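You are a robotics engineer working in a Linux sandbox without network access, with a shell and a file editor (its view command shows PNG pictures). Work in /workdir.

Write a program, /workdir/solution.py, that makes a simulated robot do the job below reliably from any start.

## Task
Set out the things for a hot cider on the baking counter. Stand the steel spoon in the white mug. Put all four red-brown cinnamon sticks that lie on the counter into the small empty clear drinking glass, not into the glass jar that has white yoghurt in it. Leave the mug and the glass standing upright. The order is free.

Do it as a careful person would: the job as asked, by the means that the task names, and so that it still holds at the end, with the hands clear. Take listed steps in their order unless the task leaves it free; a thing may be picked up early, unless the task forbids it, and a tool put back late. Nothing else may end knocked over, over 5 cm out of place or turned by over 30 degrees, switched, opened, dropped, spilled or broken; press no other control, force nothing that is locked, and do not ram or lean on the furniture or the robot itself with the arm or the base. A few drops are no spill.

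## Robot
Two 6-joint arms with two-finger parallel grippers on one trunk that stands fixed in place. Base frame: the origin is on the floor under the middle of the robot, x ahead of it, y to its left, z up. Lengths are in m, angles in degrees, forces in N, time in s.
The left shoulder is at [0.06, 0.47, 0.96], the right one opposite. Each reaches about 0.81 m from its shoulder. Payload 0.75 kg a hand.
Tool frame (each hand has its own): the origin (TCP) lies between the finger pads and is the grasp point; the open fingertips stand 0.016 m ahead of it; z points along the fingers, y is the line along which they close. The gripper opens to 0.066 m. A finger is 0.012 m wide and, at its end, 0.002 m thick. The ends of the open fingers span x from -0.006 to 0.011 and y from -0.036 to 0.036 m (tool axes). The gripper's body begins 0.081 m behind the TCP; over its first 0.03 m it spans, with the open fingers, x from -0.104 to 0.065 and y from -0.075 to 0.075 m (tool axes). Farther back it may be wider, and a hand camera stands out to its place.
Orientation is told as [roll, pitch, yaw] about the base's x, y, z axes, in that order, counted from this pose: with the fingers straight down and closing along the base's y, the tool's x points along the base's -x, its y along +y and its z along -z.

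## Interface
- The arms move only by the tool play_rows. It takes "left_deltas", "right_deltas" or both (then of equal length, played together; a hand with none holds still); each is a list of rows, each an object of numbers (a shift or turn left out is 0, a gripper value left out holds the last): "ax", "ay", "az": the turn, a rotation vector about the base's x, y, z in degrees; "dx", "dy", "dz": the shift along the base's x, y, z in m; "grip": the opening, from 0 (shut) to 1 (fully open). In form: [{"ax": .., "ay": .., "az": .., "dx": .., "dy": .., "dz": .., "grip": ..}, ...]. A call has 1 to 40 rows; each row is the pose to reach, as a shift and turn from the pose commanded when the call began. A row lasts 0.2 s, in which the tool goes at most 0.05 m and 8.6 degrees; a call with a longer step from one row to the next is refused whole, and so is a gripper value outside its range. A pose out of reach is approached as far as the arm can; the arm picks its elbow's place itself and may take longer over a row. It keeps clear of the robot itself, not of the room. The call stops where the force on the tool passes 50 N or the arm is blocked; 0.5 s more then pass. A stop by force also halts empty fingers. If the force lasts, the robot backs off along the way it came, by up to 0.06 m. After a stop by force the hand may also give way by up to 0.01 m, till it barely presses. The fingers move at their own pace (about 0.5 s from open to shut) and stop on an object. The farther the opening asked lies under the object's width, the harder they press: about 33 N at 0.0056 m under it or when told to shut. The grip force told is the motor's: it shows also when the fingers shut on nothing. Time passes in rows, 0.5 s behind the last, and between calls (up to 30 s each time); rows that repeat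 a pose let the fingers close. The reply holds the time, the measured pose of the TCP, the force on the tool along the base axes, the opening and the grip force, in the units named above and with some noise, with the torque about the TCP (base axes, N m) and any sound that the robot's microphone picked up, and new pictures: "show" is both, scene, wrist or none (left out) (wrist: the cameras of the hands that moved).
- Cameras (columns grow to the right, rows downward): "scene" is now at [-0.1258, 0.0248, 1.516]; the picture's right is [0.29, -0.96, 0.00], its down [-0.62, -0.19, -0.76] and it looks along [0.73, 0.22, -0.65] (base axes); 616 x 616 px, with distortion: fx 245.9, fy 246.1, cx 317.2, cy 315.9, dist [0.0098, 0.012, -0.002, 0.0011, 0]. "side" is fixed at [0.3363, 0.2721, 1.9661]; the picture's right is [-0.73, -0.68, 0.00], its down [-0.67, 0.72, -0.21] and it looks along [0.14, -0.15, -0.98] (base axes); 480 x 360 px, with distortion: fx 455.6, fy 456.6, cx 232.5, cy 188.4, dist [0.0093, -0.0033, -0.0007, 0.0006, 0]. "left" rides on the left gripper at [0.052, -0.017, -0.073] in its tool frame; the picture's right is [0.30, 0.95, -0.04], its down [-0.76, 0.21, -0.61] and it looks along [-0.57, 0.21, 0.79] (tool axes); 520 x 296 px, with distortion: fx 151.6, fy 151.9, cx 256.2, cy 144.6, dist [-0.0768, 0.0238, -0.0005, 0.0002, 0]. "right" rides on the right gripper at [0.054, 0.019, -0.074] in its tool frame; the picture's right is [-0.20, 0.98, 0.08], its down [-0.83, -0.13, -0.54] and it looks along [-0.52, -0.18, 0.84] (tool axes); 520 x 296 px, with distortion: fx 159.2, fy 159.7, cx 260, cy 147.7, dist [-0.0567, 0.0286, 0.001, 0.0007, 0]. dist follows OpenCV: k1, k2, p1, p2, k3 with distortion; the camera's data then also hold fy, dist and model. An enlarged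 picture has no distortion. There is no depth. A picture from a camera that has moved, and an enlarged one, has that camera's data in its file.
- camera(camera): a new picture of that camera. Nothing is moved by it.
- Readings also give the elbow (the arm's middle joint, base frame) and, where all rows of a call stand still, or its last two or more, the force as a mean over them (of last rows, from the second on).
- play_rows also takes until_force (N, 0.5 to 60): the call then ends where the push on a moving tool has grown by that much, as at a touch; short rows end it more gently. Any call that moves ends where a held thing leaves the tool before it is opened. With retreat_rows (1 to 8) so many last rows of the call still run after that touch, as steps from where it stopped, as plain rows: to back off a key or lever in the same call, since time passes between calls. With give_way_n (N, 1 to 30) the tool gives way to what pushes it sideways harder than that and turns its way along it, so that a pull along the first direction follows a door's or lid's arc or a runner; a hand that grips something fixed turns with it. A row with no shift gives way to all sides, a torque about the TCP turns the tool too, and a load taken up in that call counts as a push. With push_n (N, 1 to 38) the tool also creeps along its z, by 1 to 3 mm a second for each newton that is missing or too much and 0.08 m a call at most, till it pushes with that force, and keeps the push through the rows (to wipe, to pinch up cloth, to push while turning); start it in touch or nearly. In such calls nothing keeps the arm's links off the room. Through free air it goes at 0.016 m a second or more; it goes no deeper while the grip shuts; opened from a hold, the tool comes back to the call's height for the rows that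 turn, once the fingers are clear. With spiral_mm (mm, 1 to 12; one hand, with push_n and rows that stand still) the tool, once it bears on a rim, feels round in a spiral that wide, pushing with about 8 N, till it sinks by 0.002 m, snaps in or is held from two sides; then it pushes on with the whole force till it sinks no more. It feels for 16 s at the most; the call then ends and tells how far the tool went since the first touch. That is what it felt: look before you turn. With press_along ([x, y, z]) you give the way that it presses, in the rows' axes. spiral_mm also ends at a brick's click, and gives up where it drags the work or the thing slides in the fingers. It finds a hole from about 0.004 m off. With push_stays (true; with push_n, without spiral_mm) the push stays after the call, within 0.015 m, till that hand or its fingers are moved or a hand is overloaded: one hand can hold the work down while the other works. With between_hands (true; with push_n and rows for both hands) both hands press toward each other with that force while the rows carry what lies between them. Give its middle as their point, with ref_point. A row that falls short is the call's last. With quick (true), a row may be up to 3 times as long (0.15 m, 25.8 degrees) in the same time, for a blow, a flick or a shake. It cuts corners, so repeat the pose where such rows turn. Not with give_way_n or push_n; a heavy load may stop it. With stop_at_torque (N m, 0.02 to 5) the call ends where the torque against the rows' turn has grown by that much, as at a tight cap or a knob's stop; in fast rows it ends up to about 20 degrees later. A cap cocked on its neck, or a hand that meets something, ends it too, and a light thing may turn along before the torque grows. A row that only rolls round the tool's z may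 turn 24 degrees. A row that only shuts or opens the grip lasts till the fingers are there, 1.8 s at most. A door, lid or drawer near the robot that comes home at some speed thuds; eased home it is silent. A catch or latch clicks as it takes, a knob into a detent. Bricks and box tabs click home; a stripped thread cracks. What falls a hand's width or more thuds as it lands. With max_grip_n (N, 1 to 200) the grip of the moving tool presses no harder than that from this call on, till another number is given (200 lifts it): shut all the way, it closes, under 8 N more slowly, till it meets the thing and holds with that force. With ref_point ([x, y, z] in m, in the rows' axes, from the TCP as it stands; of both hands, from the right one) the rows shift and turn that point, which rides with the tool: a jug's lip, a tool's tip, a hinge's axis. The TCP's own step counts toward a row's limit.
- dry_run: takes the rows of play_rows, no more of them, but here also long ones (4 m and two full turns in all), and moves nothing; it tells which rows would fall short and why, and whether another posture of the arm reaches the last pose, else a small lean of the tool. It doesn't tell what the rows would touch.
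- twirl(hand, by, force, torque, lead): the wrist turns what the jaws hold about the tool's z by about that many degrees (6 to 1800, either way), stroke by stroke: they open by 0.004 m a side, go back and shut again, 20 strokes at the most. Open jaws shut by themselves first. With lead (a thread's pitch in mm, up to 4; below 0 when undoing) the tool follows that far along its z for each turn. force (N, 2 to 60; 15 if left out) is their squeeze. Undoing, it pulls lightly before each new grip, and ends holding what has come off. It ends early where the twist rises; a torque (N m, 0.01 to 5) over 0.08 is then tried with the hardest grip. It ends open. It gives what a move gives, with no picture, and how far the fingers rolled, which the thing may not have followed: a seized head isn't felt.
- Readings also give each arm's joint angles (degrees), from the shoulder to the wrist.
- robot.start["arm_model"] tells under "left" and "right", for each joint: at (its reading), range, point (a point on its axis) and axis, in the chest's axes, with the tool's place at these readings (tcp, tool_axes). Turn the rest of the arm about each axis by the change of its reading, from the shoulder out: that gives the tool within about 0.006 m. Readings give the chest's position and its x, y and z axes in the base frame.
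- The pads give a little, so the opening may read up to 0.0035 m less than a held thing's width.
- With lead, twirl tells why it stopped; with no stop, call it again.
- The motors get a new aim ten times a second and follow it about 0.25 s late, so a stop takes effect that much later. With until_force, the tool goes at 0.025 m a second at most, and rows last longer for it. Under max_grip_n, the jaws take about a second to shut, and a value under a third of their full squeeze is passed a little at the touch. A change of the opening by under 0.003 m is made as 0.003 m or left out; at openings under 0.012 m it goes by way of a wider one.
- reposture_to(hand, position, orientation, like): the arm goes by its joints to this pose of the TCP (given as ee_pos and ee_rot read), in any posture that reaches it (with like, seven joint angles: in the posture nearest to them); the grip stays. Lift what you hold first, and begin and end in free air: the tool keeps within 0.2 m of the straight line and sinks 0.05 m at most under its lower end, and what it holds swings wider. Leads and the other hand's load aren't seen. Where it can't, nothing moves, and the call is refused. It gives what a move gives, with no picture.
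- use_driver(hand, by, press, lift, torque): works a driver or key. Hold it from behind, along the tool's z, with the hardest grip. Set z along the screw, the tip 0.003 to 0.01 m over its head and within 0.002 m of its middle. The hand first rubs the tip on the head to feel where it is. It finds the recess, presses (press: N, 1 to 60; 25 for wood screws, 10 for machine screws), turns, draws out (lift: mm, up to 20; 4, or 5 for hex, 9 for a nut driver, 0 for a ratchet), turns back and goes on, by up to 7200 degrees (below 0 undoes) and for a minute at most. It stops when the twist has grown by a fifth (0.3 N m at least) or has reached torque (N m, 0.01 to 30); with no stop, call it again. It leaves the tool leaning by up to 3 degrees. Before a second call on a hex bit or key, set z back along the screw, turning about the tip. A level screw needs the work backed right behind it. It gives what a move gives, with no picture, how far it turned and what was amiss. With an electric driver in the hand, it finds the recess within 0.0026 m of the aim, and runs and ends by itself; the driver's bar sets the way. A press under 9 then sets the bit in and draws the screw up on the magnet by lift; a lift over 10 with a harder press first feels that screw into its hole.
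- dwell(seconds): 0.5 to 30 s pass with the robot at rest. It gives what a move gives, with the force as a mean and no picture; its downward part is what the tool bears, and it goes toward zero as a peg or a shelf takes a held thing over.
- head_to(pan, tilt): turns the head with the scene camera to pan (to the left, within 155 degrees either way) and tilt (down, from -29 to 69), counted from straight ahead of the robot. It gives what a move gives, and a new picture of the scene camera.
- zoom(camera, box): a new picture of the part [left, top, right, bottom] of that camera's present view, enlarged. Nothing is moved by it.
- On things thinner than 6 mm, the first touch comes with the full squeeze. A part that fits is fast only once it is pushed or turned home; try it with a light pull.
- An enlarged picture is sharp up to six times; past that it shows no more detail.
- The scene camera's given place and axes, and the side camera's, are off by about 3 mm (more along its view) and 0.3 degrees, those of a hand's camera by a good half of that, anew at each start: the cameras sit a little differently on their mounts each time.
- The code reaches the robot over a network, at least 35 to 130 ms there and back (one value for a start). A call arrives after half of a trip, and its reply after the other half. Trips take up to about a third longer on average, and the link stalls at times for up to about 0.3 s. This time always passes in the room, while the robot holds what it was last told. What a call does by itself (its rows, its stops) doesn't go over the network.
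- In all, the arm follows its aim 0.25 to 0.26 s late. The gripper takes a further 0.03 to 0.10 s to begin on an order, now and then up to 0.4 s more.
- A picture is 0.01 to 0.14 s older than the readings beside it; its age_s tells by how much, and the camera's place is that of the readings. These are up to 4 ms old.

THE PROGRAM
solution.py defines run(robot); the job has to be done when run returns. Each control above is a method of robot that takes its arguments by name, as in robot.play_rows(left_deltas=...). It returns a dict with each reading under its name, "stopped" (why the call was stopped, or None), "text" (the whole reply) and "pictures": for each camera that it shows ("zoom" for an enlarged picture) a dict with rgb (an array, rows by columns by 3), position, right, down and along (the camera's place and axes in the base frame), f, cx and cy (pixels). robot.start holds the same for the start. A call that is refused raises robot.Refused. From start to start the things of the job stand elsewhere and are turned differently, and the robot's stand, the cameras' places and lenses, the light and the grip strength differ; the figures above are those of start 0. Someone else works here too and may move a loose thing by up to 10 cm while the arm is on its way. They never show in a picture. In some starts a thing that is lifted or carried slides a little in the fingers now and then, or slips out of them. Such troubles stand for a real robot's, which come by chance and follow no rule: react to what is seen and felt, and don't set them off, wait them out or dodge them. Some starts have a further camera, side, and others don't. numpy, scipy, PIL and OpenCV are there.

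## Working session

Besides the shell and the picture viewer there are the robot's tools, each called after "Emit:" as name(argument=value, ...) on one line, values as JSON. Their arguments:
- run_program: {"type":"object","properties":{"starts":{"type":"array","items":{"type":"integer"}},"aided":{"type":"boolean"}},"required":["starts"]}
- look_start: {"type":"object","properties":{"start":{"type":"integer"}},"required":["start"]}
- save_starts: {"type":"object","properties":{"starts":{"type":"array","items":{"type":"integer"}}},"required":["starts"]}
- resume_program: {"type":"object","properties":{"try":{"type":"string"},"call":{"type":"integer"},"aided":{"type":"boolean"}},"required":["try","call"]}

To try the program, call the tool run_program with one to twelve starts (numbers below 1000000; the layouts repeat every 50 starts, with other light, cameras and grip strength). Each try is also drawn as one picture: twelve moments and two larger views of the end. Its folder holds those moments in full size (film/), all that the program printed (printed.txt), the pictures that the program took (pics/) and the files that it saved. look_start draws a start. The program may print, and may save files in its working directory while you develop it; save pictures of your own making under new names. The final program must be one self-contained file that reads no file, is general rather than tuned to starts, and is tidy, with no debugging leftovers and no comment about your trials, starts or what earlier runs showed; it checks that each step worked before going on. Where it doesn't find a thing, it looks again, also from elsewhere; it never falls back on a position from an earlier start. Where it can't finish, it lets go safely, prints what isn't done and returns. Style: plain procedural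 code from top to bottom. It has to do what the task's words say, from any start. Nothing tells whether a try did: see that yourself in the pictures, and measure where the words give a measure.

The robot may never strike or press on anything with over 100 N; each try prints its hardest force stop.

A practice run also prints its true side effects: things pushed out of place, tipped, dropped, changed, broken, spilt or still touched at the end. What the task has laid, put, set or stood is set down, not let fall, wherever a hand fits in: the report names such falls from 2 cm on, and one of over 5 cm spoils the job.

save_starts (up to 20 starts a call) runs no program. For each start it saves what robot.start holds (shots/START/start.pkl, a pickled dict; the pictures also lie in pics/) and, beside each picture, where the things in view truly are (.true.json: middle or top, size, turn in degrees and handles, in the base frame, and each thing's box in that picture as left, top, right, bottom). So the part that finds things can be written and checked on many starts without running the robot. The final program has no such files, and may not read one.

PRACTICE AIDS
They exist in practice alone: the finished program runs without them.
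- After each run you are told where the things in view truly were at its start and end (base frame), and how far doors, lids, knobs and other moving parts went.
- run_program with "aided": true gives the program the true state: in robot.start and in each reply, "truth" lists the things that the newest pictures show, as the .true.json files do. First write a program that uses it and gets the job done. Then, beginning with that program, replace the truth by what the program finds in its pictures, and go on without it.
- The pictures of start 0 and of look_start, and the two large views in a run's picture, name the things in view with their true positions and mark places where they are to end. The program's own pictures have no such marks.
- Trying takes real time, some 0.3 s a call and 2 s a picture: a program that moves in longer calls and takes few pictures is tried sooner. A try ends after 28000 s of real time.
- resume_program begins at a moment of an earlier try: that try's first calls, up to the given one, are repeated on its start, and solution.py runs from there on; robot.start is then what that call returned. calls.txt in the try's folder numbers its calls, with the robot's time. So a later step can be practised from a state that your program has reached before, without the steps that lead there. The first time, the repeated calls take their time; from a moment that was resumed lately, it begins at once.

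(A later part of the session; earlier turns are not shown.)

Emit:
run_program(starts=[2,3,4,6,8,9,12,16], aided=true)

```text
start 2: the program ran to its end; ended at 282 s after 198 calls; force stops 0; side effects: cinnamon broken; cinnamon broken; cinnamon broken; cinnamon broken; picture: runs/008_start2/film.png
truly, at the start (base frame, m): spoon middle [0.332, -0.218, 0.907], turned -112.0 degrees; mug middle [0.475, -0.057, 0.953], turned 95.0 degrees; cinnamon stick middle [0.355, 0.147, 0.908], turned -116.0 degrees; glass middle [0.509, 0.11, 0.947], turned -55.0 degrees; cinnamon stick middle [0.431, 0.254, 0.908], turned -107.0 degrees; cinnamon stick middle [0.302, 0.205, 0.908], turned -54.0 degrees; cinnamon stick middle [0.395, 0.056, 0.908], turned -29.0 degrees; fruit dryer dial middle [0.573, -0.489, 1.106], turned to 0.0 degrees (shut 0.0, open 90.0); apple ring middle [0.415, -0.331, 0.92], turned 80.0 degrees; fruit dryer door middle [0.579, -0.584, 0.992], turned to 0.0 degrees (shut 0.0, open 110.0); apple ring middle [0.429, -0.254, 0.92], turned 80.0 degrees; apple board middle [0.429, -0.254, 0.91], turned -100.0 degrees; pastry brush middle [0.334, 0.428, 0.909], turned -82.0 degrees; oil dish middle [0.491, 0.376, 0.922], turned 59.0 degrees; apple ring middle [0.443, -0.178, 0.92], turned 80.0 degrees; blender dial middle [0.598, 0.207, 0.943], turned to 0.0 degrees (shut 0.0, open 70.0)
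truly, at the end (base frame, m): spoon middle [0.5, -0.081, 0.988], turned 164.0 degrees; mug middle [0.476, -0.057, 0.953], turned 96.0 degrees; cinnamon stick middle [0.517, 0.107, 0.947], turned -23.0 degrees; glass middle [0.509, 0.11, 0.947], turned -55.0 degrees; cinnamon stick middle [0.515, 0.095, 0.948], turned 1.0 degrees; cinnamon stick middle [0.51, 0.122, 0.945], turned -173.0 degrees; cinnamon stick middle [0.522, 0.114, 0.948], turned 156.0 degrees; pastry brush middle [0.334, 0.428, 0.909], turned -82.0 degrees; fruit dryer dial middle [0.573, -0.489, 1.106], turned to 0.0 degrees (shut 0.0, open 90.0); apple ring middle [0.415, -0.331, 0.92], turned 80.0 degrees; oil dish middle [0.491, 0.376, 0.922], turned 59.0 degrees; flour bowl middle [0.5, 0.59, 0.929], turned 106.0 degrees; fruit dryer door middle [0.579, -0.584, 0.992], turned to 0.0 degrees (shut 0.0, open 110.0); apple ring middle [0.429, -0.254, 0.92], turned 80.0 degrees; apple board middle [0.429, -0.254, 0.91], turned -100.0 degrees; pale ale bottle middle [0.599, 0.37, 1.018], turned 130.0 degrees
truly, parts that move: fruit dryer dial turns from 0 (shut) to 90 (open) degrees: 0 at the start, 0 to 0 on the way, 0 at the end; fruit dryer door turns from 0 (shut) to 110 (open) degrees: 0 at the start, 0 to 0 on the way, 0 at the end; blender dial turns from 0 (shut) to 70 (open) degrees: 0 at the start, 0 to 0 on the way, 0 at the end; top pan drawer slides from 0 (shut) to 418 (open) mm: 0 at the start, 0 to 0 on the way, 0 at the end; yoghurt maker dial turns from 0 (shut) to 90 (open) degrees: 0 at the start, 0 to 0 on the way, 0 at the end; yoghurt maker door turns from 0 (shut) to 110 (open) degrees: 0 at the start, 0 to 0 on the way, 0 at the end; blender whisk turns from 0 (shut)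 to 360 (open) degrees: -0 at the start, -0 to -0 on the way, -0 at the end

start 3: the program ran to its end; ended at 306 s after 208 calls; force stops 0; side effects: none; picture: runs/008_start3/film.png
truly, at the start (base frame, m): spoon middle [0.35, -0.155, 0.903], turned -86.0 degrees; mug middle [0.547, 0.065, 0.948], turned 92.0 degrees; cinnamon stick middle [0.415, 0.065, 0.904], turned 29.0 degrees; glass middle [0.569, 0.246, 0.943], turned 30.0 degrees; cinnamon stick middle [0.39, 0.183, 0.904], turned -166.0 degrees; cinnamon stick middle [0.336, 0.082, 0.904], turned -61.0 degrees; cinnamon stick middle [0.4, -0.048, 0.904], turned 102.0 degrees; fruit dryer dial middle [0.587, -0.493, 1.102], turned to 0.0 degrees (shut 0.0, open 90.0); apple ring middle [0.423, -0.318, 0.915], turned 41.0 degrees; fruit dryer door middle [0.591, -0.588, 0.988], turned to 0.0 degrees (shut 0.0, open 110.0); apple ring middle [0.484, -0.265, 0.915], turned 41.0 degrees; apple board middle [0.484, -0.265, 0.905], turned -139.0 degrees; oil dish middle [0.521, 0.386, 0.916], turned 129.0 degrees; pastry brush middle [0.364, 0.508, 0.905], turned -82.0 degrees; blender dial middle [0.627, 0.202, 0.939], turned to 0.0 degrees (shut 0.0, open 70.0); blender lid middle [0.721, 0.198, 1.188], turned -90.0 degrees
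truly, at the end (base frame, m): spoon middle [0.558, 0.064, 0.98], turned -125.0 degrees; mug middle [0.548, 0.065, 0.948], turned 92.0 degrees; cinnamon stick middle [0.562, 0.239, 0.941], turned 118.0 degrees; glass middle [0.569, 0.246, 0.943], turned 30.0 degrees; cinnamon stick middle [0.576, 0.238, 0.942], turned -65.0 degrees; cinnamon stick middle [0.583, 0.249, 0.942], turned 112.0 degrees; cinnamon stick middle [0.575, 0.256, 0.942], turned -34.0 degrees; pastry brush middle [0.364, 0.508, 0.905], turned -82.0 degrees; fruit dryer dial middle [0.587, -0.493, 1.102], turned to 0.0 degrees (shut 0.0, open 90.0); apple ring middle [0.423, -0.318, 0.915], turned 41.0 degrees; oil dish middle [0.521, 0.386, 0.916], turned 129.0 degrees; flour bowl middle [0.536, 0.556, 0.925], turned 78.0 degrees; fruit dryer door middle [0.591, -0.588, 0.988], turned to 0.0 degrees (shut 0.0, open 110.0); apple ring middle [0.484, -0.265, 0.915], turned 41.0 degrees; rice bowl middle [0.465, 0.707, 0.93], turned 149.0 degrees; apple board middle [0.484, -0.265, 0.905], turned -139.0 degrees
truly, parts that move: fruit dryer dial turns from 0 (shut) to 90 (open) degrees: 0 at the start, 0 to 0 on the way, 0 at the end; fruit dryer door turns from 0 (shut) to 110 (open) degrees: 0 at the start, 0 to 0 on the way, 0 at the end; blender dial turns from 0 (shut) to 70 (open) degrees: 0 at the start, 0 to 0 on the way, 0 at the end; top pan drawer slides from 0 (shut) to 418 (open) mm: 0 at the start, 0 to 0 on the way, 0 at the end; blender whisk turns from 0 (shut) to 360 (open) degrees: -0 at the start, -0 to -0 on the way, -0 at the end; yoghurt maker dial turns from 0 (shut) to 90 (open) degrees: 0 at the start, 0 to 0 on the way, 0 at the end; grain mill crank turns from 0 (shut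) to 360 (open) degrees: 0 at the start, 0 to 0 on the way, 0 at the end; yoghurt maker door turns from 0 (shut) to 110 (open) degrees: 0 at the start, 0 to 0 on the way, 0 at the end

start 4: the program ran to its end; ended at 300 s after 208 calls; force stops 0; side effects: none; picture: runs/008_start4/film.png
truly, at the start (base frame, m): spoon middle [0.381, -0.196, 0.905], turned 88.0 degrees; mug middle [0.558, -0.062, 0.948], turned -87.0 degrees; cinnamon stick middle [0.365, 0.131, 0.907], turned 97.0 degrees; glass middle [0.602, 0.088, 0.949], turned -170.0 degrees; cinnamon stick middle [0.378, 0.208, 0.907], turned -28.0 degrees; cinnamon stick middle [0.47, 0.213, 0.907], turned 15.0 degrees; cinnamon stick middle [0.455, -0.034, 0.907], turned -50.0 degrees; apple ring middle [0.492, -0.376, 0.917], turned 56.0 degrees; fruit dryer dial middle [0.617, -0.53, 1.104], turned to 0.0 degrees (shut 0.0, open 90.0); apple ring middle [0.531, -0.318, 0.917], turned 56.0 degrees; apple board middle [0.531, -0.318, 0.907], turned -124.0 degrees; fruit dryer door middle [0.623, -0.625, 0.99], turned to 0.0 degrees (shut 0.0, open 110.0); pastry brush middle [0.413, 0.392, 0.907], turned -118.0 degrees; apple ring middle [0.571, -0.259, 0.917], turned 56.0 degrees
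truly, at the end (base frame, m): spoon middle [0.577, -0.054, 0.98], turned 148.0 degrees; mug middle [0.559, -0.063, 0.948], turned -87.0 degrees; cinnamon stick middle [0.621, 0.096, 0.947], turned -87.0 degrees; glass middle [0.607, 0.108, 0.949], turned -173.0 degrees; cinnamon stick middle [0.605, 0.094, 0.947], turned 57.0 degrees; cinnamon stick middle [0.607, 0.111, 0.946], turned 17.0 degrees; cinnamon stick middle [0.594, 0.109, 0.946], turned 77.0 degrees; pastry brush middle [0.413, 0.392, 0.907], turned -118.0 degrees; fruit dryer dial middle [0.617, -0.53, 1.104], turned to 0.0 degrees (shut 0.0, open 90.0); apple ring middle [0.492, -0.376, 0.917], turned 56.0 degrees; apple ring middle [0.531, -0.318, 0.917], turned 56.0 degrees; oil dish middle [0.564, 0.388, 0.92], turned 107.0 degrees; apple board middle [0.531, -0.318, 0.907], turned -124.0 degrees; flour bowl middle [0.572, 0.565, 0.927], turned 108.0 degrees
truly, parts that move: fruit dryer dial turns from 0 (shut) to 90 (open) degrees: 0 at the start, 0 to 0 on the way, 0 at the end; fruit dryer door turns from 0 (shut) to 110 (open) degrees: 0 at the start, 0 to 0 on the way, 0 at the end; blender dial turns from 0 (shut) to 70 (open) degrees: 0 at the start, 0 to 0 on the way, 0 at the end; top pan drawer slides from 0 (shut) to 418 (open) mm: 0 at the start, 0 to 0 on the way, 0 at the end; blender whisk turns from 0 (shut) to 360 (open) degrees: -0 at the start, -0 to -0 on the way, -0 at the end; yoghurt maker dial turns from 0 (shut) to 90 (open) degrees: 0 at the start, 0 to 0 on the way, 0 at the end; yoghurt maker door turns from 0 (shut) to 110 (open) degrees: 0 at the start, 0 to 0 on the way, 0 at the end

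start 6: the program ran to its end; ended at 283 s after 200 calls; force stops 0; side effects: none; picture: runs/008_start6/film.png
truly, at the start (base frame, m): spoon middle [0.353, -0.215, 0.906], turned -85.0 degrees; mug middle [0.541, -0.049, 0.955], turned -110.0 degrees; cinnamon stick middle [0.442, 0.019, 0.907], turned 92.0 degrees; glass middle [0.553, 0.053, 0.947], turned -150.0 degrees; cinnamon stick middle [0.381, 0.259, 0.907], turned -115.0 degrees; cinnamon stick middle [0.394, 0.153, 0.907], turned -152.0 degrees; cinnamon stick middle [0.339, -0.026, 0.907], turned -85.0 degrees; pale ale bottle middle [0.489, -0.461, 1.017], turned 124.0 degrees; fruit dryer dial middle [0.629, -0.529, 1.105], turned to 0.0 degrees (shut 0.0, open 90.0); apple ring middle [0.517, -0.335, 0.918], turned 85.0 degrees; apple ring middle [0.523, -0.264, 0.918], turned 85.0 degrees; apple board middle [0.523, -0.264, 0.908], turned -95.0 degrees; oil dish middle [0.448, 0.339, 0.92], turned 50.0 degrees; pastry brush middle [0.336, 0.418, 0.908], turned -80.0 degrees; fruit dryer door middle [0.639, -0.623, 0.991], turned to 0.0 degrees (shut 0.0, open 110.0); apple ring middle [0.529, -0.194, 0.918], turned 85.0 degrees
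truly, at the end (base frame, m): spoon middle [0.559, -0.039, 0.982], turned 167.0 degrees; mug middle [0.541, -0.049, 0.955], turned -110.0 degrees; cinnamon stick middle [0.559, 0.038, 0.944], turned -79.0 degrees; glass middle [0.553, 0.054, 0.947], turned -150.0 degrees; cinnamon stick middle [0.544, 0.056, 0.944], turned 113.0 degrees; cinnamon stick middle [0.549, 0.07, 0.944], turned 17.0 degrees; cinnamon stick middle [0.559, 0.064, 0.944], turned -150.0 degrees; pale ale bottle middle [0.489, -0.461, 1.017], turned 124.0 degrees; pastry brush middle [0.336, 0.418, 0.908], turned -80.0 degrees; flour bowl middle [0.459, 0.491, 0.927], turned 60.0 degrees; oil dish middle [0.448, 0.339, 0.92], turned 50.0 degrees; fruit dryer dial middle [0.629, -0.529, 1.105], turned to 0.0 degrees (shut 0.0, open 90.0); rice bowl middle [0.484, 0.636, 0.932], turned 39.0 degrees; apple ring middle [0.517, -0.335, 0.918], turned 85.0 degrees
truly, parts that move: fruit dryer dial turns from 0 (shut) to 90 (open) degrees: 0 at the start, 0 to 0 on the way, 0 at the end; fruit dryer door turns from 0 (shut) to 110 (open) degrees: 0 at the start, 0 to 0 on the way, 0 at the end; blender dial turns from 0 (shut) to 70 (open) degrees: 0 at the start, 0 to 0 on the way, 0 at the end; top pan drawer slides from 0 (shut) to 418 (open) mm: 0 at the start, 0 to 0 on the way, 0 at the end; blender whisk turns from 0 (shut) to 360 (open) degrees: -0 at the start, -0 to -0 on the way, -0 at the end; yoghurt maker dial turns from 0 (shut) to 90 (open) degrees: 0 at the start, 0 to 0 on the way, 0 at the end; yoghurt maker door turns from 0 (shut) to 110 (open) degrees: 0 at the start, 0 to 0 on the way, 0 at the end

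start 8: the program ran to its end; ended at 353 s after 242 calls; force stops 0; side effects: none; picture: runs/008_start8/film.png
truly, at the start (base frame, m): spoon middle [0.385, -0.148, 0.91], turned 92.0 degrees; mug middle [0.597, 0.005, 0.957], turned -60.0 degrees; cinnamon stick middle [0.408, 0.105, 0.912], turned -80.0 degrees; glass middle [0.485, 0.199, 0.951], turned 154.0 degrees; cinnamon stick middle [0.39, 0.303, 0.912], turned 99.0 degrees; cinnamon stick middle [0.363, 0.154, 0.912], turned 109.0 degrees; cinnamon stick middle [0.463, 0.005, 0.912], turned 128.0 degrees; apple ring middle [0.528, -0.366, 0.922], turned 96.0 degrees; fruit dryer dial middle [0.656, -0.468, 1.109], turned to 0.0 degrees (shut 0.0, open 90.0); soap pump middle [0.602, 0.33, 1.053], slid to -0.0 (shut 0.0, open 0.013); apple ring middle [0.52, -0.289, 0.922], turned 96.0 degrees; apple board middle [0.52, -0.289, 0.912], turned -84.0 degrees; pastry brush middle [0.348, 0.482, 0.912], turned -78.0 degrees; oil dish middle [0.506, 0.401, 0.925], turned 69.0 degrees; apple ring middle [0.513, -0.212, 0.922], turned 96.0 degrees; fruit dryer door middle [0.669, -0.563, 0.995], turned to 0.0 degrees (shut 0.0, open 110.0)
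truly, at the end (base frame, m): spoon middle [0.579, 0.006, 0.988], turned 67.0 degrees; mug middle [0.597, 0.004, 0.957], turned -60.0 degrees; cinnamon stick middle [0.494, 0.178, 0.953], turned -177.0 degrees; glass middle [0.487, 0.195, 0.951], turned 154.0 degrees; cinnamon stick middle [0.487, 0.197, 0.953], turned 3.0 degrees; cinnamon stick middle [0.499, 0.19, 0.952], turned -2.0 degrees; cinnamon stick middle [0.495, 0.207, 0.953], turned 11.0 degrees; pastry brush middle [0.348, 0.482, 0.912], turned -78.0 degrees; flour bowl middle [0.43, 0.588, 0.932], turned 62.0 degrees; oil dish middle [0.506, 0.401, 0.925], turned 69.0 degrees; soap pump middle [0.602, 0.33, 1.053], slid to -0.0 (shut 0.0, open 0.013); fruit dryer dial middle [0.656, -0.468, 1.109], turned to 0.0 degrees (shut 0.0, open 90.0); apple ring middle [0.528, -0.366, 0.922], turned 96.0 degrees; apple ring middle [0.52, -0.289, 0.922], turned 96.0 degrees; apple board middle [0.52, -0.289, 0.912], turned -84.0 degrees
truly, parts that move: fruit dryer dial turns from 0 (shut) to 90 (open) degrees: 0 at the start, 0 to 0 on the way, 0 at the end; soap pump slides from 0 (shut) to 13 (open) mm: -0 at the start, -0 to -0 on the way, -0 at the end; fruit dryer door turns from 0 (shut) to 110 (open) degrees: 0 at the start, 0 to 0 on the way, 0 at the end; blender dial turns from 0 (shut) to 70 (open) degrees: 0 at the start, 0 to 0 on the way, 0 at the end; top pan drawer slides from 0 (shut) to 418 (open) mm: 63.9 at the start, 63.9 to 63.9 on the way, 63.9 at the end; blender whisk turns from 0 (shut) to 360 (open) degrees: -0 at the start, -0 to -0 on the way, -0 at the end; yoghurt maker dial turns from 0 (shut) to 90 (open) degrees: 0 at the start, 0 to 0 on the way, 0 at the end; yoghurt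 maker door turns from 0 (shut) to 110 (open) degrees: 0 at the start, 0 to 0 on the way, 0 at the end

start 9: the program ran to its end; ended at 282 s after 198 calls; force stops 0; side effects: none; picture: runs/008_start9/film.png
truly, at the start (base frame, m): spoon middle [0.38, -0.241, 0.897], turned 94.0 degrees; mug middle [0.548, -0.097, 0.944], turned 67.0 degrees; cinnamon stick middle [0.362, -0.045, 0.898], turned -62.0 degrees; glass middle [0.581, 0.102, 0.941], turned 84.0 degrees; cinnamon stick middle [0.457, 0.08, 0.898], turned -162.0 degrees; cinnamon stick middle [0.393, 0.238, 0.898], turned -34.0 degrees; cinnamon stick middle [0.457, -0.039, 0.898], turned 109.0 degrees; pastry brush middle [0.416, 0.434, 0.898], turned -73.0 degrees; flour bowl middle [0.497, 0.494, 0.918], turned 79.0 degrees; yoghurt maker dial middle [0.661, -0.106, 1.065], turned to 0.0 degrees (shut 0.0, open 90.0); oil dish middle [0.599, 0.349, 0.911], turned 70.0 degrees; apple ring middle [0.535, -0.313, 0.909], turned 63.0 degrees; apple ring middle [0.502, -0.378, 0.909], turned 63.0 degrees; rice bowl middle [0.56, 0.722, 0.923], turned 86.0 degrees; apple board middle [0.502, -0.378, 0.899], turned -117.0 degrees
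truly, at the end (base frame, m): spoon middle [0.532, -0.131, 0.973], turned 70.0 degrees; mug middle [0.548, -0.097, 0.944], turned 67.0 degrees; cinnamon stick middle [0.58, 0.086, 0.937], turned 96.0 degrees; glass middle [0.581, 0.103, 0.941], turned 84.0 degrees; cinnamon stick middle [0.569, 0.106, 0.937], turned 118.0 degrees; cinnamon stick middle [0.595, 0.095, 0.938], turned 79.0 degrees; cinnamon stick middle [0.581, 0.105, 0.933], turned 118.0 degrees; pastry brush middle [0.416, 0.434, 0.898], turned -73.0 degrees; apple ring middle [0.469, -0.443, 0.909], turned 63.0 degrees; fruit dryer dial middle [0.618, -0.547, 1.095], turned to 0.0 degrees (shut 0.0, open 90.0); flour bowl middle [0.497, 0.494, 0.918], turned 79.0 degrees; apple ring middle [0.502, -0.378, 0.909], turned 63.0 degrees; apple board middle [0.502, -0.378, 0.899], turned -117.0 degrees; apple ring middle [0.535, -0.313, 0.909], turned 63.0 degrees
truly, parts that move: yoghurt maker dial turns from 0 (shut) to 90 (open) degrees: 0 at the start, 0 to 0 on the way, 0 at the end; fruit dryer dial turns from 0 (shut) to 90 (open) degrees: 0 at the start, 0 to 0 on the way, 0 at the end; blender dial turns from 0 (shut) to 70 (open) degrees: 0 at the start, 0 to 0 on the way, 0 at the end; top pan drawer slides from 0 (shut) to 418 (open) mm: 0 at the start, 0 to 0 on the way, 0 at the end; yoghurt maker door turns from 0 (shut) to 110 (open) degrees: 0 at the start, 0 to 0 on the way, 0 at the end; blender whisk turns from 0 (shut) to 360 (open) degrees: -0 at the start, -0 to -0 on the way, -0 at the end

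start 12: the program ran to its end; ended at 302 s after 207 calls; force stops 0; side effects: cinnamon broken; cinnamon broken; cinnamon broken; cinnamon broken; picture: runs/008_start12/film.png
truly, at the start (base frame, m): spoon middle [0.347, -0.062, 0.912], turned 77.0 degrees; mug middle [0.509, 0.019, 0.961], turned 96.0 degrees; cinnamon stick middle [0.377, 0.194, 0.913], turned -169.0 degrees; glass middle [0.56, 0.189, 0.954], turned 29.0 degrees; cinnamon stick middle [0.371, 0.107, 0.913], turned 119.0 degrees; cinnamon stick middle [0.37, 0.323, 0.913], turned 165.0 degrees; cinnamon stick middle [0.314, 0.083, 0.913], turned -86.0 degrees; fruit dryer dial middle [0.556, -0.463, 1.111], turned to 0.0 degrees (shut 0.0, open 90.0); apple ring middle [0.416, -0.304, 0.923], turned 55.0 degrees; fruit dryer door middle [0.559, -0.559, 0.996], turned to 0.0 degrees (shut 0.0, open 110.0); apple ring middle [0.458, -0.245, 0.923], turned 55.0 degrees; apple board middle [0.458, -0.245, 0.914], turned -125.0 degrees; blender dial middle [0.605, 0.231, 0.948], turned to 0.0 degrees (shut 0.0, open 70.0); yoghurt maker dial middle [0.603, -0.024, 1.081], turned to 0.0 degrees (shut 0.0, open 90.0); top dryer tray middle [0.685, -0.554, 1.035], slid to 0.0 (shut 0.0, open 0.16); blender lid middle [0.699, 0.226, 1.196], turned -90.0 degrees
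truly, at the end (base frame, m): spoon middle [0.525, 0.008, 0.99], turned -157.0 degrees; mug middle [0.509, 0.019, 0.961], turned 96.0 degrees; cinnamon stick middle [0.571, 0.197, 0.954], turned -2.0 degrees; glass middle [0.56, 0.189, 0.954], turned 29.0 degrees; cinnamon stick middle [0.57, 0.17, 0.954], turned 3.0 degrees; cinnamon stick middle [0.57, 0.186, 0.953], turned 16.0 degrees; cinnamon stick middle [0.571, 0.206, 0.954], turned 158.0 degrees; fruit dryer dial middle [0.556, -0.463, 1.111], turned to 0.0 degrees (shut 0.0, open 90.0); pastry brush middle [0.359, 0.517, 0.914], turned -70.0 degrees; apple ring middle [0.416, -0.304, 0.923], turned 55.0 degrees; oil dish middle [0.486, 0.505, 0.927], turned 45.0 degrees; fruit dryer door middle [0.559, -0.559, 0.996], turned to 0.0 degrees (shut 0.0, open 110.0); apple ring middle [0.458, -0.245, 0.923], turned 55.0 degrees; bread crumbs box middle [0.603, 0.387, 0.991], turned -137.0 degrees; apple board middle [0.458, -0.245, 0.914], turned -125.0 degrees; flour bowl middle [0.519, 0.64, 0.933], turned 98.0 degrees
truly, parts that move: fruit dryer dial turns from 0 (shut) to 90 (open) degrees: 0 at the start, 0 to 0 on the way, 0 at the end; fruit dryer door turns from 0 (shut) to 110 (open) degrees: 0 at the start, 0 to 0 on the way, 0 at the end; blender dial turns from 0 (shut) to 70 (open) degrees: 0 at the start, 0 to 0 on the way, 0 at the end; yoghurt maker dial turns from 0 (shut) to 90 (open) degrees: 0 at the start, 0 to 0 on the way, 0 at the end; top dryer tray slides from 0 (shut) to 160 (open) mm: 0 at the start, 0 to 0 on the way, 0 at the end; top pan drawer slides from 0 (shut) to 418 (open) mm: 0 at the start, 0 to 0 on the way, 0 at the end; blender whisk turns from 0 (shut) to 360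 (open) degrees: -0 at the start, -0 to -0 on the way, -0 at the end; yoghurt maker door turns from 0 (shut) to 110 (open) degrees: 0 at the start, 0 to 0 on the way, 0 at the end

start 16: the program ran to its end; ended at 274 s after 195 calls; force stops 0; side effects: none; picture: runs/008_start16/film.png
truly, at the start (base frame, m): spoon middle [0.36, -0.152, 0.906], turned -88.0 degrees; mug middle [0.549, -0.092, 0.949], turned 19.0 degrees; cinnamon stick middle [0.347, -0.019, 0.907], turned -132.0 degrees; glass middle [0.559, -0.002, 0.944], turned -139.0 degrees; cinnamon stick middle [0.435, 0.189, 0.907], turned -11.0 degrees; cinnamon stick middle [0.461, 0.133, 0.907], turned -165.0 degrees; cinnamon stick middle [0.41, -0.011, 0.907], turned 96.0 degrees; pastry brush middle [0.413, 0.399, 0.907], turned -108.0 degrees; apple ring middle [0.415, -0.305, 0.917], turned 130.0 degrees; rice bowl middle [0.473, 0.688, 0.932], turned 60.0 degrees; oil dish middle [0.551, 0.357, 0.92], turned 53.0 degrees; flour bowl middle [0.566, 0.57, 0.927], turned 38.0 degrees; yoghurt maker dial middle [0.64, -0.1, 1.075], turned to 0.0 degrees (shut 0.0, open 90.0); apple ring middle [0.461, -0.36, 0.917], turned 130.0 degrees; apple board middle [0.461, -0.36, 0.907], turned -50.0 degrees; yoghurt maker door middle [0.643, -0.156, 0.975], turned to 0.0 degrees (shut 0.0, open 110.0)
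truly, at the end (base frame, m): spoon middle [0.555, -0.106, 0.984], turned 156.0 degrees; mug middle [0.55, -0.093, 0.949], turned 19.0 degrees; cinnamon stick middle [0.553, 0.006, 0.948], turned 9.0 degrees; glass middle [0.559, -0.002, 0.944], turned -139.0 degrees; cinnamon stick middle [0.564, 0.014, 0.948], turned -35.0 degrees; cinnamon stick middle [0.562, -0.013, 0.948], turned 133.0 degrees; cinnamon stick middle [0.543, 0.002, 0.948], turned -126.0 degrees; pastry brush middle [0.413, 0.399, 0.907], turned -108.0 degrees; fruit dryer dial middle [0.598, -0.54, 1.105], turned to 0.0 degrees (shut 0.0, open 90.0); apple ring middle [0.415, -0.305, 0.917], turned 130.0 degrees; apple ring middle [0.461, -0.36, 0.917], turned 130.0 degrees; apple board middle [0.461, -0.36, 0.907], turned -50.0 degrees; apple ring middle [0.507, -0.416, 0.917], turned 130.0 degrees; rice bowl middle [0.473, 0.688, 0.932], turned 60.0 degrees; oil dish middle [0.551, 0.357, 0.92], turned 53.0 degrees; flour bowl middle [0.566, 0.57, 0.927], turned 38.0 degrees
truly, parts that move: yoghurt maker dial turns from 0 (shut) to 90 (open) degrees: 0 at the start, 0 to 0 on the way, 0 at the end; yoghurt maker door turns from 0 (shut) to 110 (open) degrees: 0 at the start, 0 to 0 on the way, 0 at the end; fruit dryer dial turns from 0 (shut) to 90 (open) degrees: 0 at the start, 0 to 0 on the way, 0 at the end; blender dial turns from 0 (shut) to 70 (open) degrees: 0 at the start, 0 to 0 on the way, 0 at the end; blender whisk turns from 0 (shut) to 360 (open) degrees: -0 at the start, -0 to -0 on the way, -0 at the end; top pan drawer slides from 0 (shut) to 418 (open) mm: 0 at the start, 0 to 0 on the way, 0 at the end
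```

```bash
cd /workdir; ls; wc -l src/*; cat mk.sh; cat src/00_head.py src/10_pictures.py
```

```text
D1
dev
ed.py
ev.py
lg.py
lib.py
mk.py
mk.sh
mk2.py
mont.py
pics
rd.py
runs
shots
show.py
solution.py
src
start0
t1.py
t10.py
t11.py
t12.py
t13.py
t2.py
t3.py
t4.py
t5.py
t6.py
t7.py
t8.py
t9.py
tr.py
v
   40 src/00_head.py
   72 src/10_pictures.py
  188 src/20_find.py
  215 src/30_arms.py
  275 src/40_plan.py
   84 src/50_survey.py
   75 src/60_move.py
  120 src/70_job.py
   49 src/90_debug.py
 1118 total
#!/bin/bash
cd /workdir; if [ "$1" = final ]; then cat src/[0-8]*.py > solution.py; else cat src/[0-9]*.py > solution.py; fi; python3 -c "import solution"; wc -l solution.py
"""Puts the cinnamon sticks into the drinking glass and stands the spoon in the white mug."""
import cv2
import numpy as np
from scipy import ndimage
from scipy.spatial.transform import Rotation as Rot

UP = np.array([0.0, 0.0, 1.0])
RANDOM = np.random.default_rng(0)


def unit(angle):
    """Level unit vector(s) at an angle from the base's x."""
    angle = np.radians(angle)
    return np.stack([np.cos(angle), np.sin(angle), np.zeros_like(angle)], -1)


def heading(vector):
    return np.degrees(np.arctan2(vector[..., 1], vector[..., 0]))


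def points(x, y, z):
    return np.stack(np.broadcast_arrays(x, y, z), -1).astype(float)


def length(vector):
    return np.linalg.norm(vector, axis=-1)


def combinations(*ranges):
    return np.stack(np.meshgrid(*ranges, indexing="ij"), -1).reshape(-1, len(ranges))


def search(score, guess, spread, rounds=14):
    """Maximises score, which rates many parameter rows at once, around a guess."""
    guess, scatter = np.array(guess, float), np.diag(np.array(spread, float))
    for _ in range(rounds):
        rows = guess + RANDOM.standard_normal((300, len(scatter))) @ scatter
        best = rows[np.argsort(-score(rows))[:30]]
        guess, scatter = best.mean(0), (best - (guess + best.mean(0)) / 2) / np.sqrt(len(best))
    return guess, score(guess[None])[0]


# ---------------------------------------------------------------- pictures

def axes(camera):
    return np.array([camera["right"], camera["down"], camera["along"]]).T


def project(camera, places):
    local = (places - camera["position"]) @ axes(camera)
    return camera["f"] * local[..., :2] / np.maximum(local[..., 2:], 1e-3) + [camera["cx"], camera["cy"]]


def ground(camera, level):
    """Where the ray of each pixel meets a level plane."""
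    rows, columns = np.indices(camera["rgb"].shape[:2])
    rays = points(columns - camera["cx"], rows - camera["cy"], camera["f"]) @ axes(camera).T
    return camera["position"] + rays * (level - camera["position"][2]) / np.minimum(rays[..., 2:], -1e-3)


def warp(image, pixels):
    return cv2.remap(image, pixels.astype(np.float32), None, cv2.INTER_LINEAR)


def blur(image, sigma):
    return cv2.GaussianBlur(np.asarray(image, np.float32), (0, 0), sigma)


def probe(camera, layer, places):
    """Values of one of a picture's layers where these places appear in it."""
    pixels = project(camera, places)
    return ndimage.map_coordinates(camera[layer], [pixels[..., 1], pixels[..., 0]], order=1)


def pinhole(picture):
    """The picture without its lens distortion."""
    camera = {key: np.array(picture[key]) for key in ("rgb", "position", "right", "down", "along", "f", "cx", "cy")}
    if "dist" in picture:
        lens = np.array([[picture["f"], 0, picture["cx"]], [0, picture["fy"], picture["cy"]], [0, 0, 1]])
        plain = lens.copy()
        plain[1, 1] = picture["f"]
        camera["rgb"] = cv2.undistort(camera["rgb"], lens, np.array(picture["dist"], float), None, plain)
    return camera


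def top_view(cameras, centre, size):
    """Redraws pictures from one viewpoint as one that looks straight down, 1 mm a pixel at the centre's level."""
    eye = cameras[0]["position"]
    offset = (centre - eye) * 1000
    view = {"position": eye, "right": unit(-90), "down": unit(180), "along": -UP, "f": -offset[2],
            "cx": size[1] / 2 + offset[1], "cy": size[0] / 2 + offset[0], "rgb": np.zeros((*size, 3), np.float32)}
    places, total = ground(view, centre[2]), np.full(size, 1e-6)
    for camera in cameras:
        pixels = project(camera, places)
        weight = np.clip(np.minimum(pixels, np.array(camera["rgb"].shape[1::-1]) - 1 - pixels).min(-1), 0, 50)
        view["rgb"] += warp(camera["rgb"], pixels) * weight[..., None]
        total += weight
    view["rgb"] /= total[..., None]
    return view


def add_layers(camera, counter):
    """Adds colour layers, told against the wood that fills most of the mask counter."""
    red, green, blue = np.log(blur(camera["rgb"], 1) + 4).transpose(2, 0, 1)
    tones = green, red - green, green - blue
    wood = counter & (tones[0] > np.log(45)) & (tones[1] > 0.05) & (tones[2] > 0.2)
    light, red, yellow = (tone - np.median(tone[wood] if wood.any() else tone) for tone in tones)
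    camera.update(light=light, red=red, pale=-red - yellow, white=light - yellow)
    camera["line"] = cv2.morphologyEx(light, cv2.MORPH_BLACKHAT, cv2.getStructuringElement(cv2.MORPH_ELLIPSE, (11, 11)))
    camera["near line"] = blur(cv2.dilate(camera["line"], np.ones((3, 3))), 1)
    camera["wood"] = np.float32((red > -0.11) & (red < 0.45) & (yellow > -0.32 * (tones[2] - yellow)) & (light > -0.65))
    return camera
```

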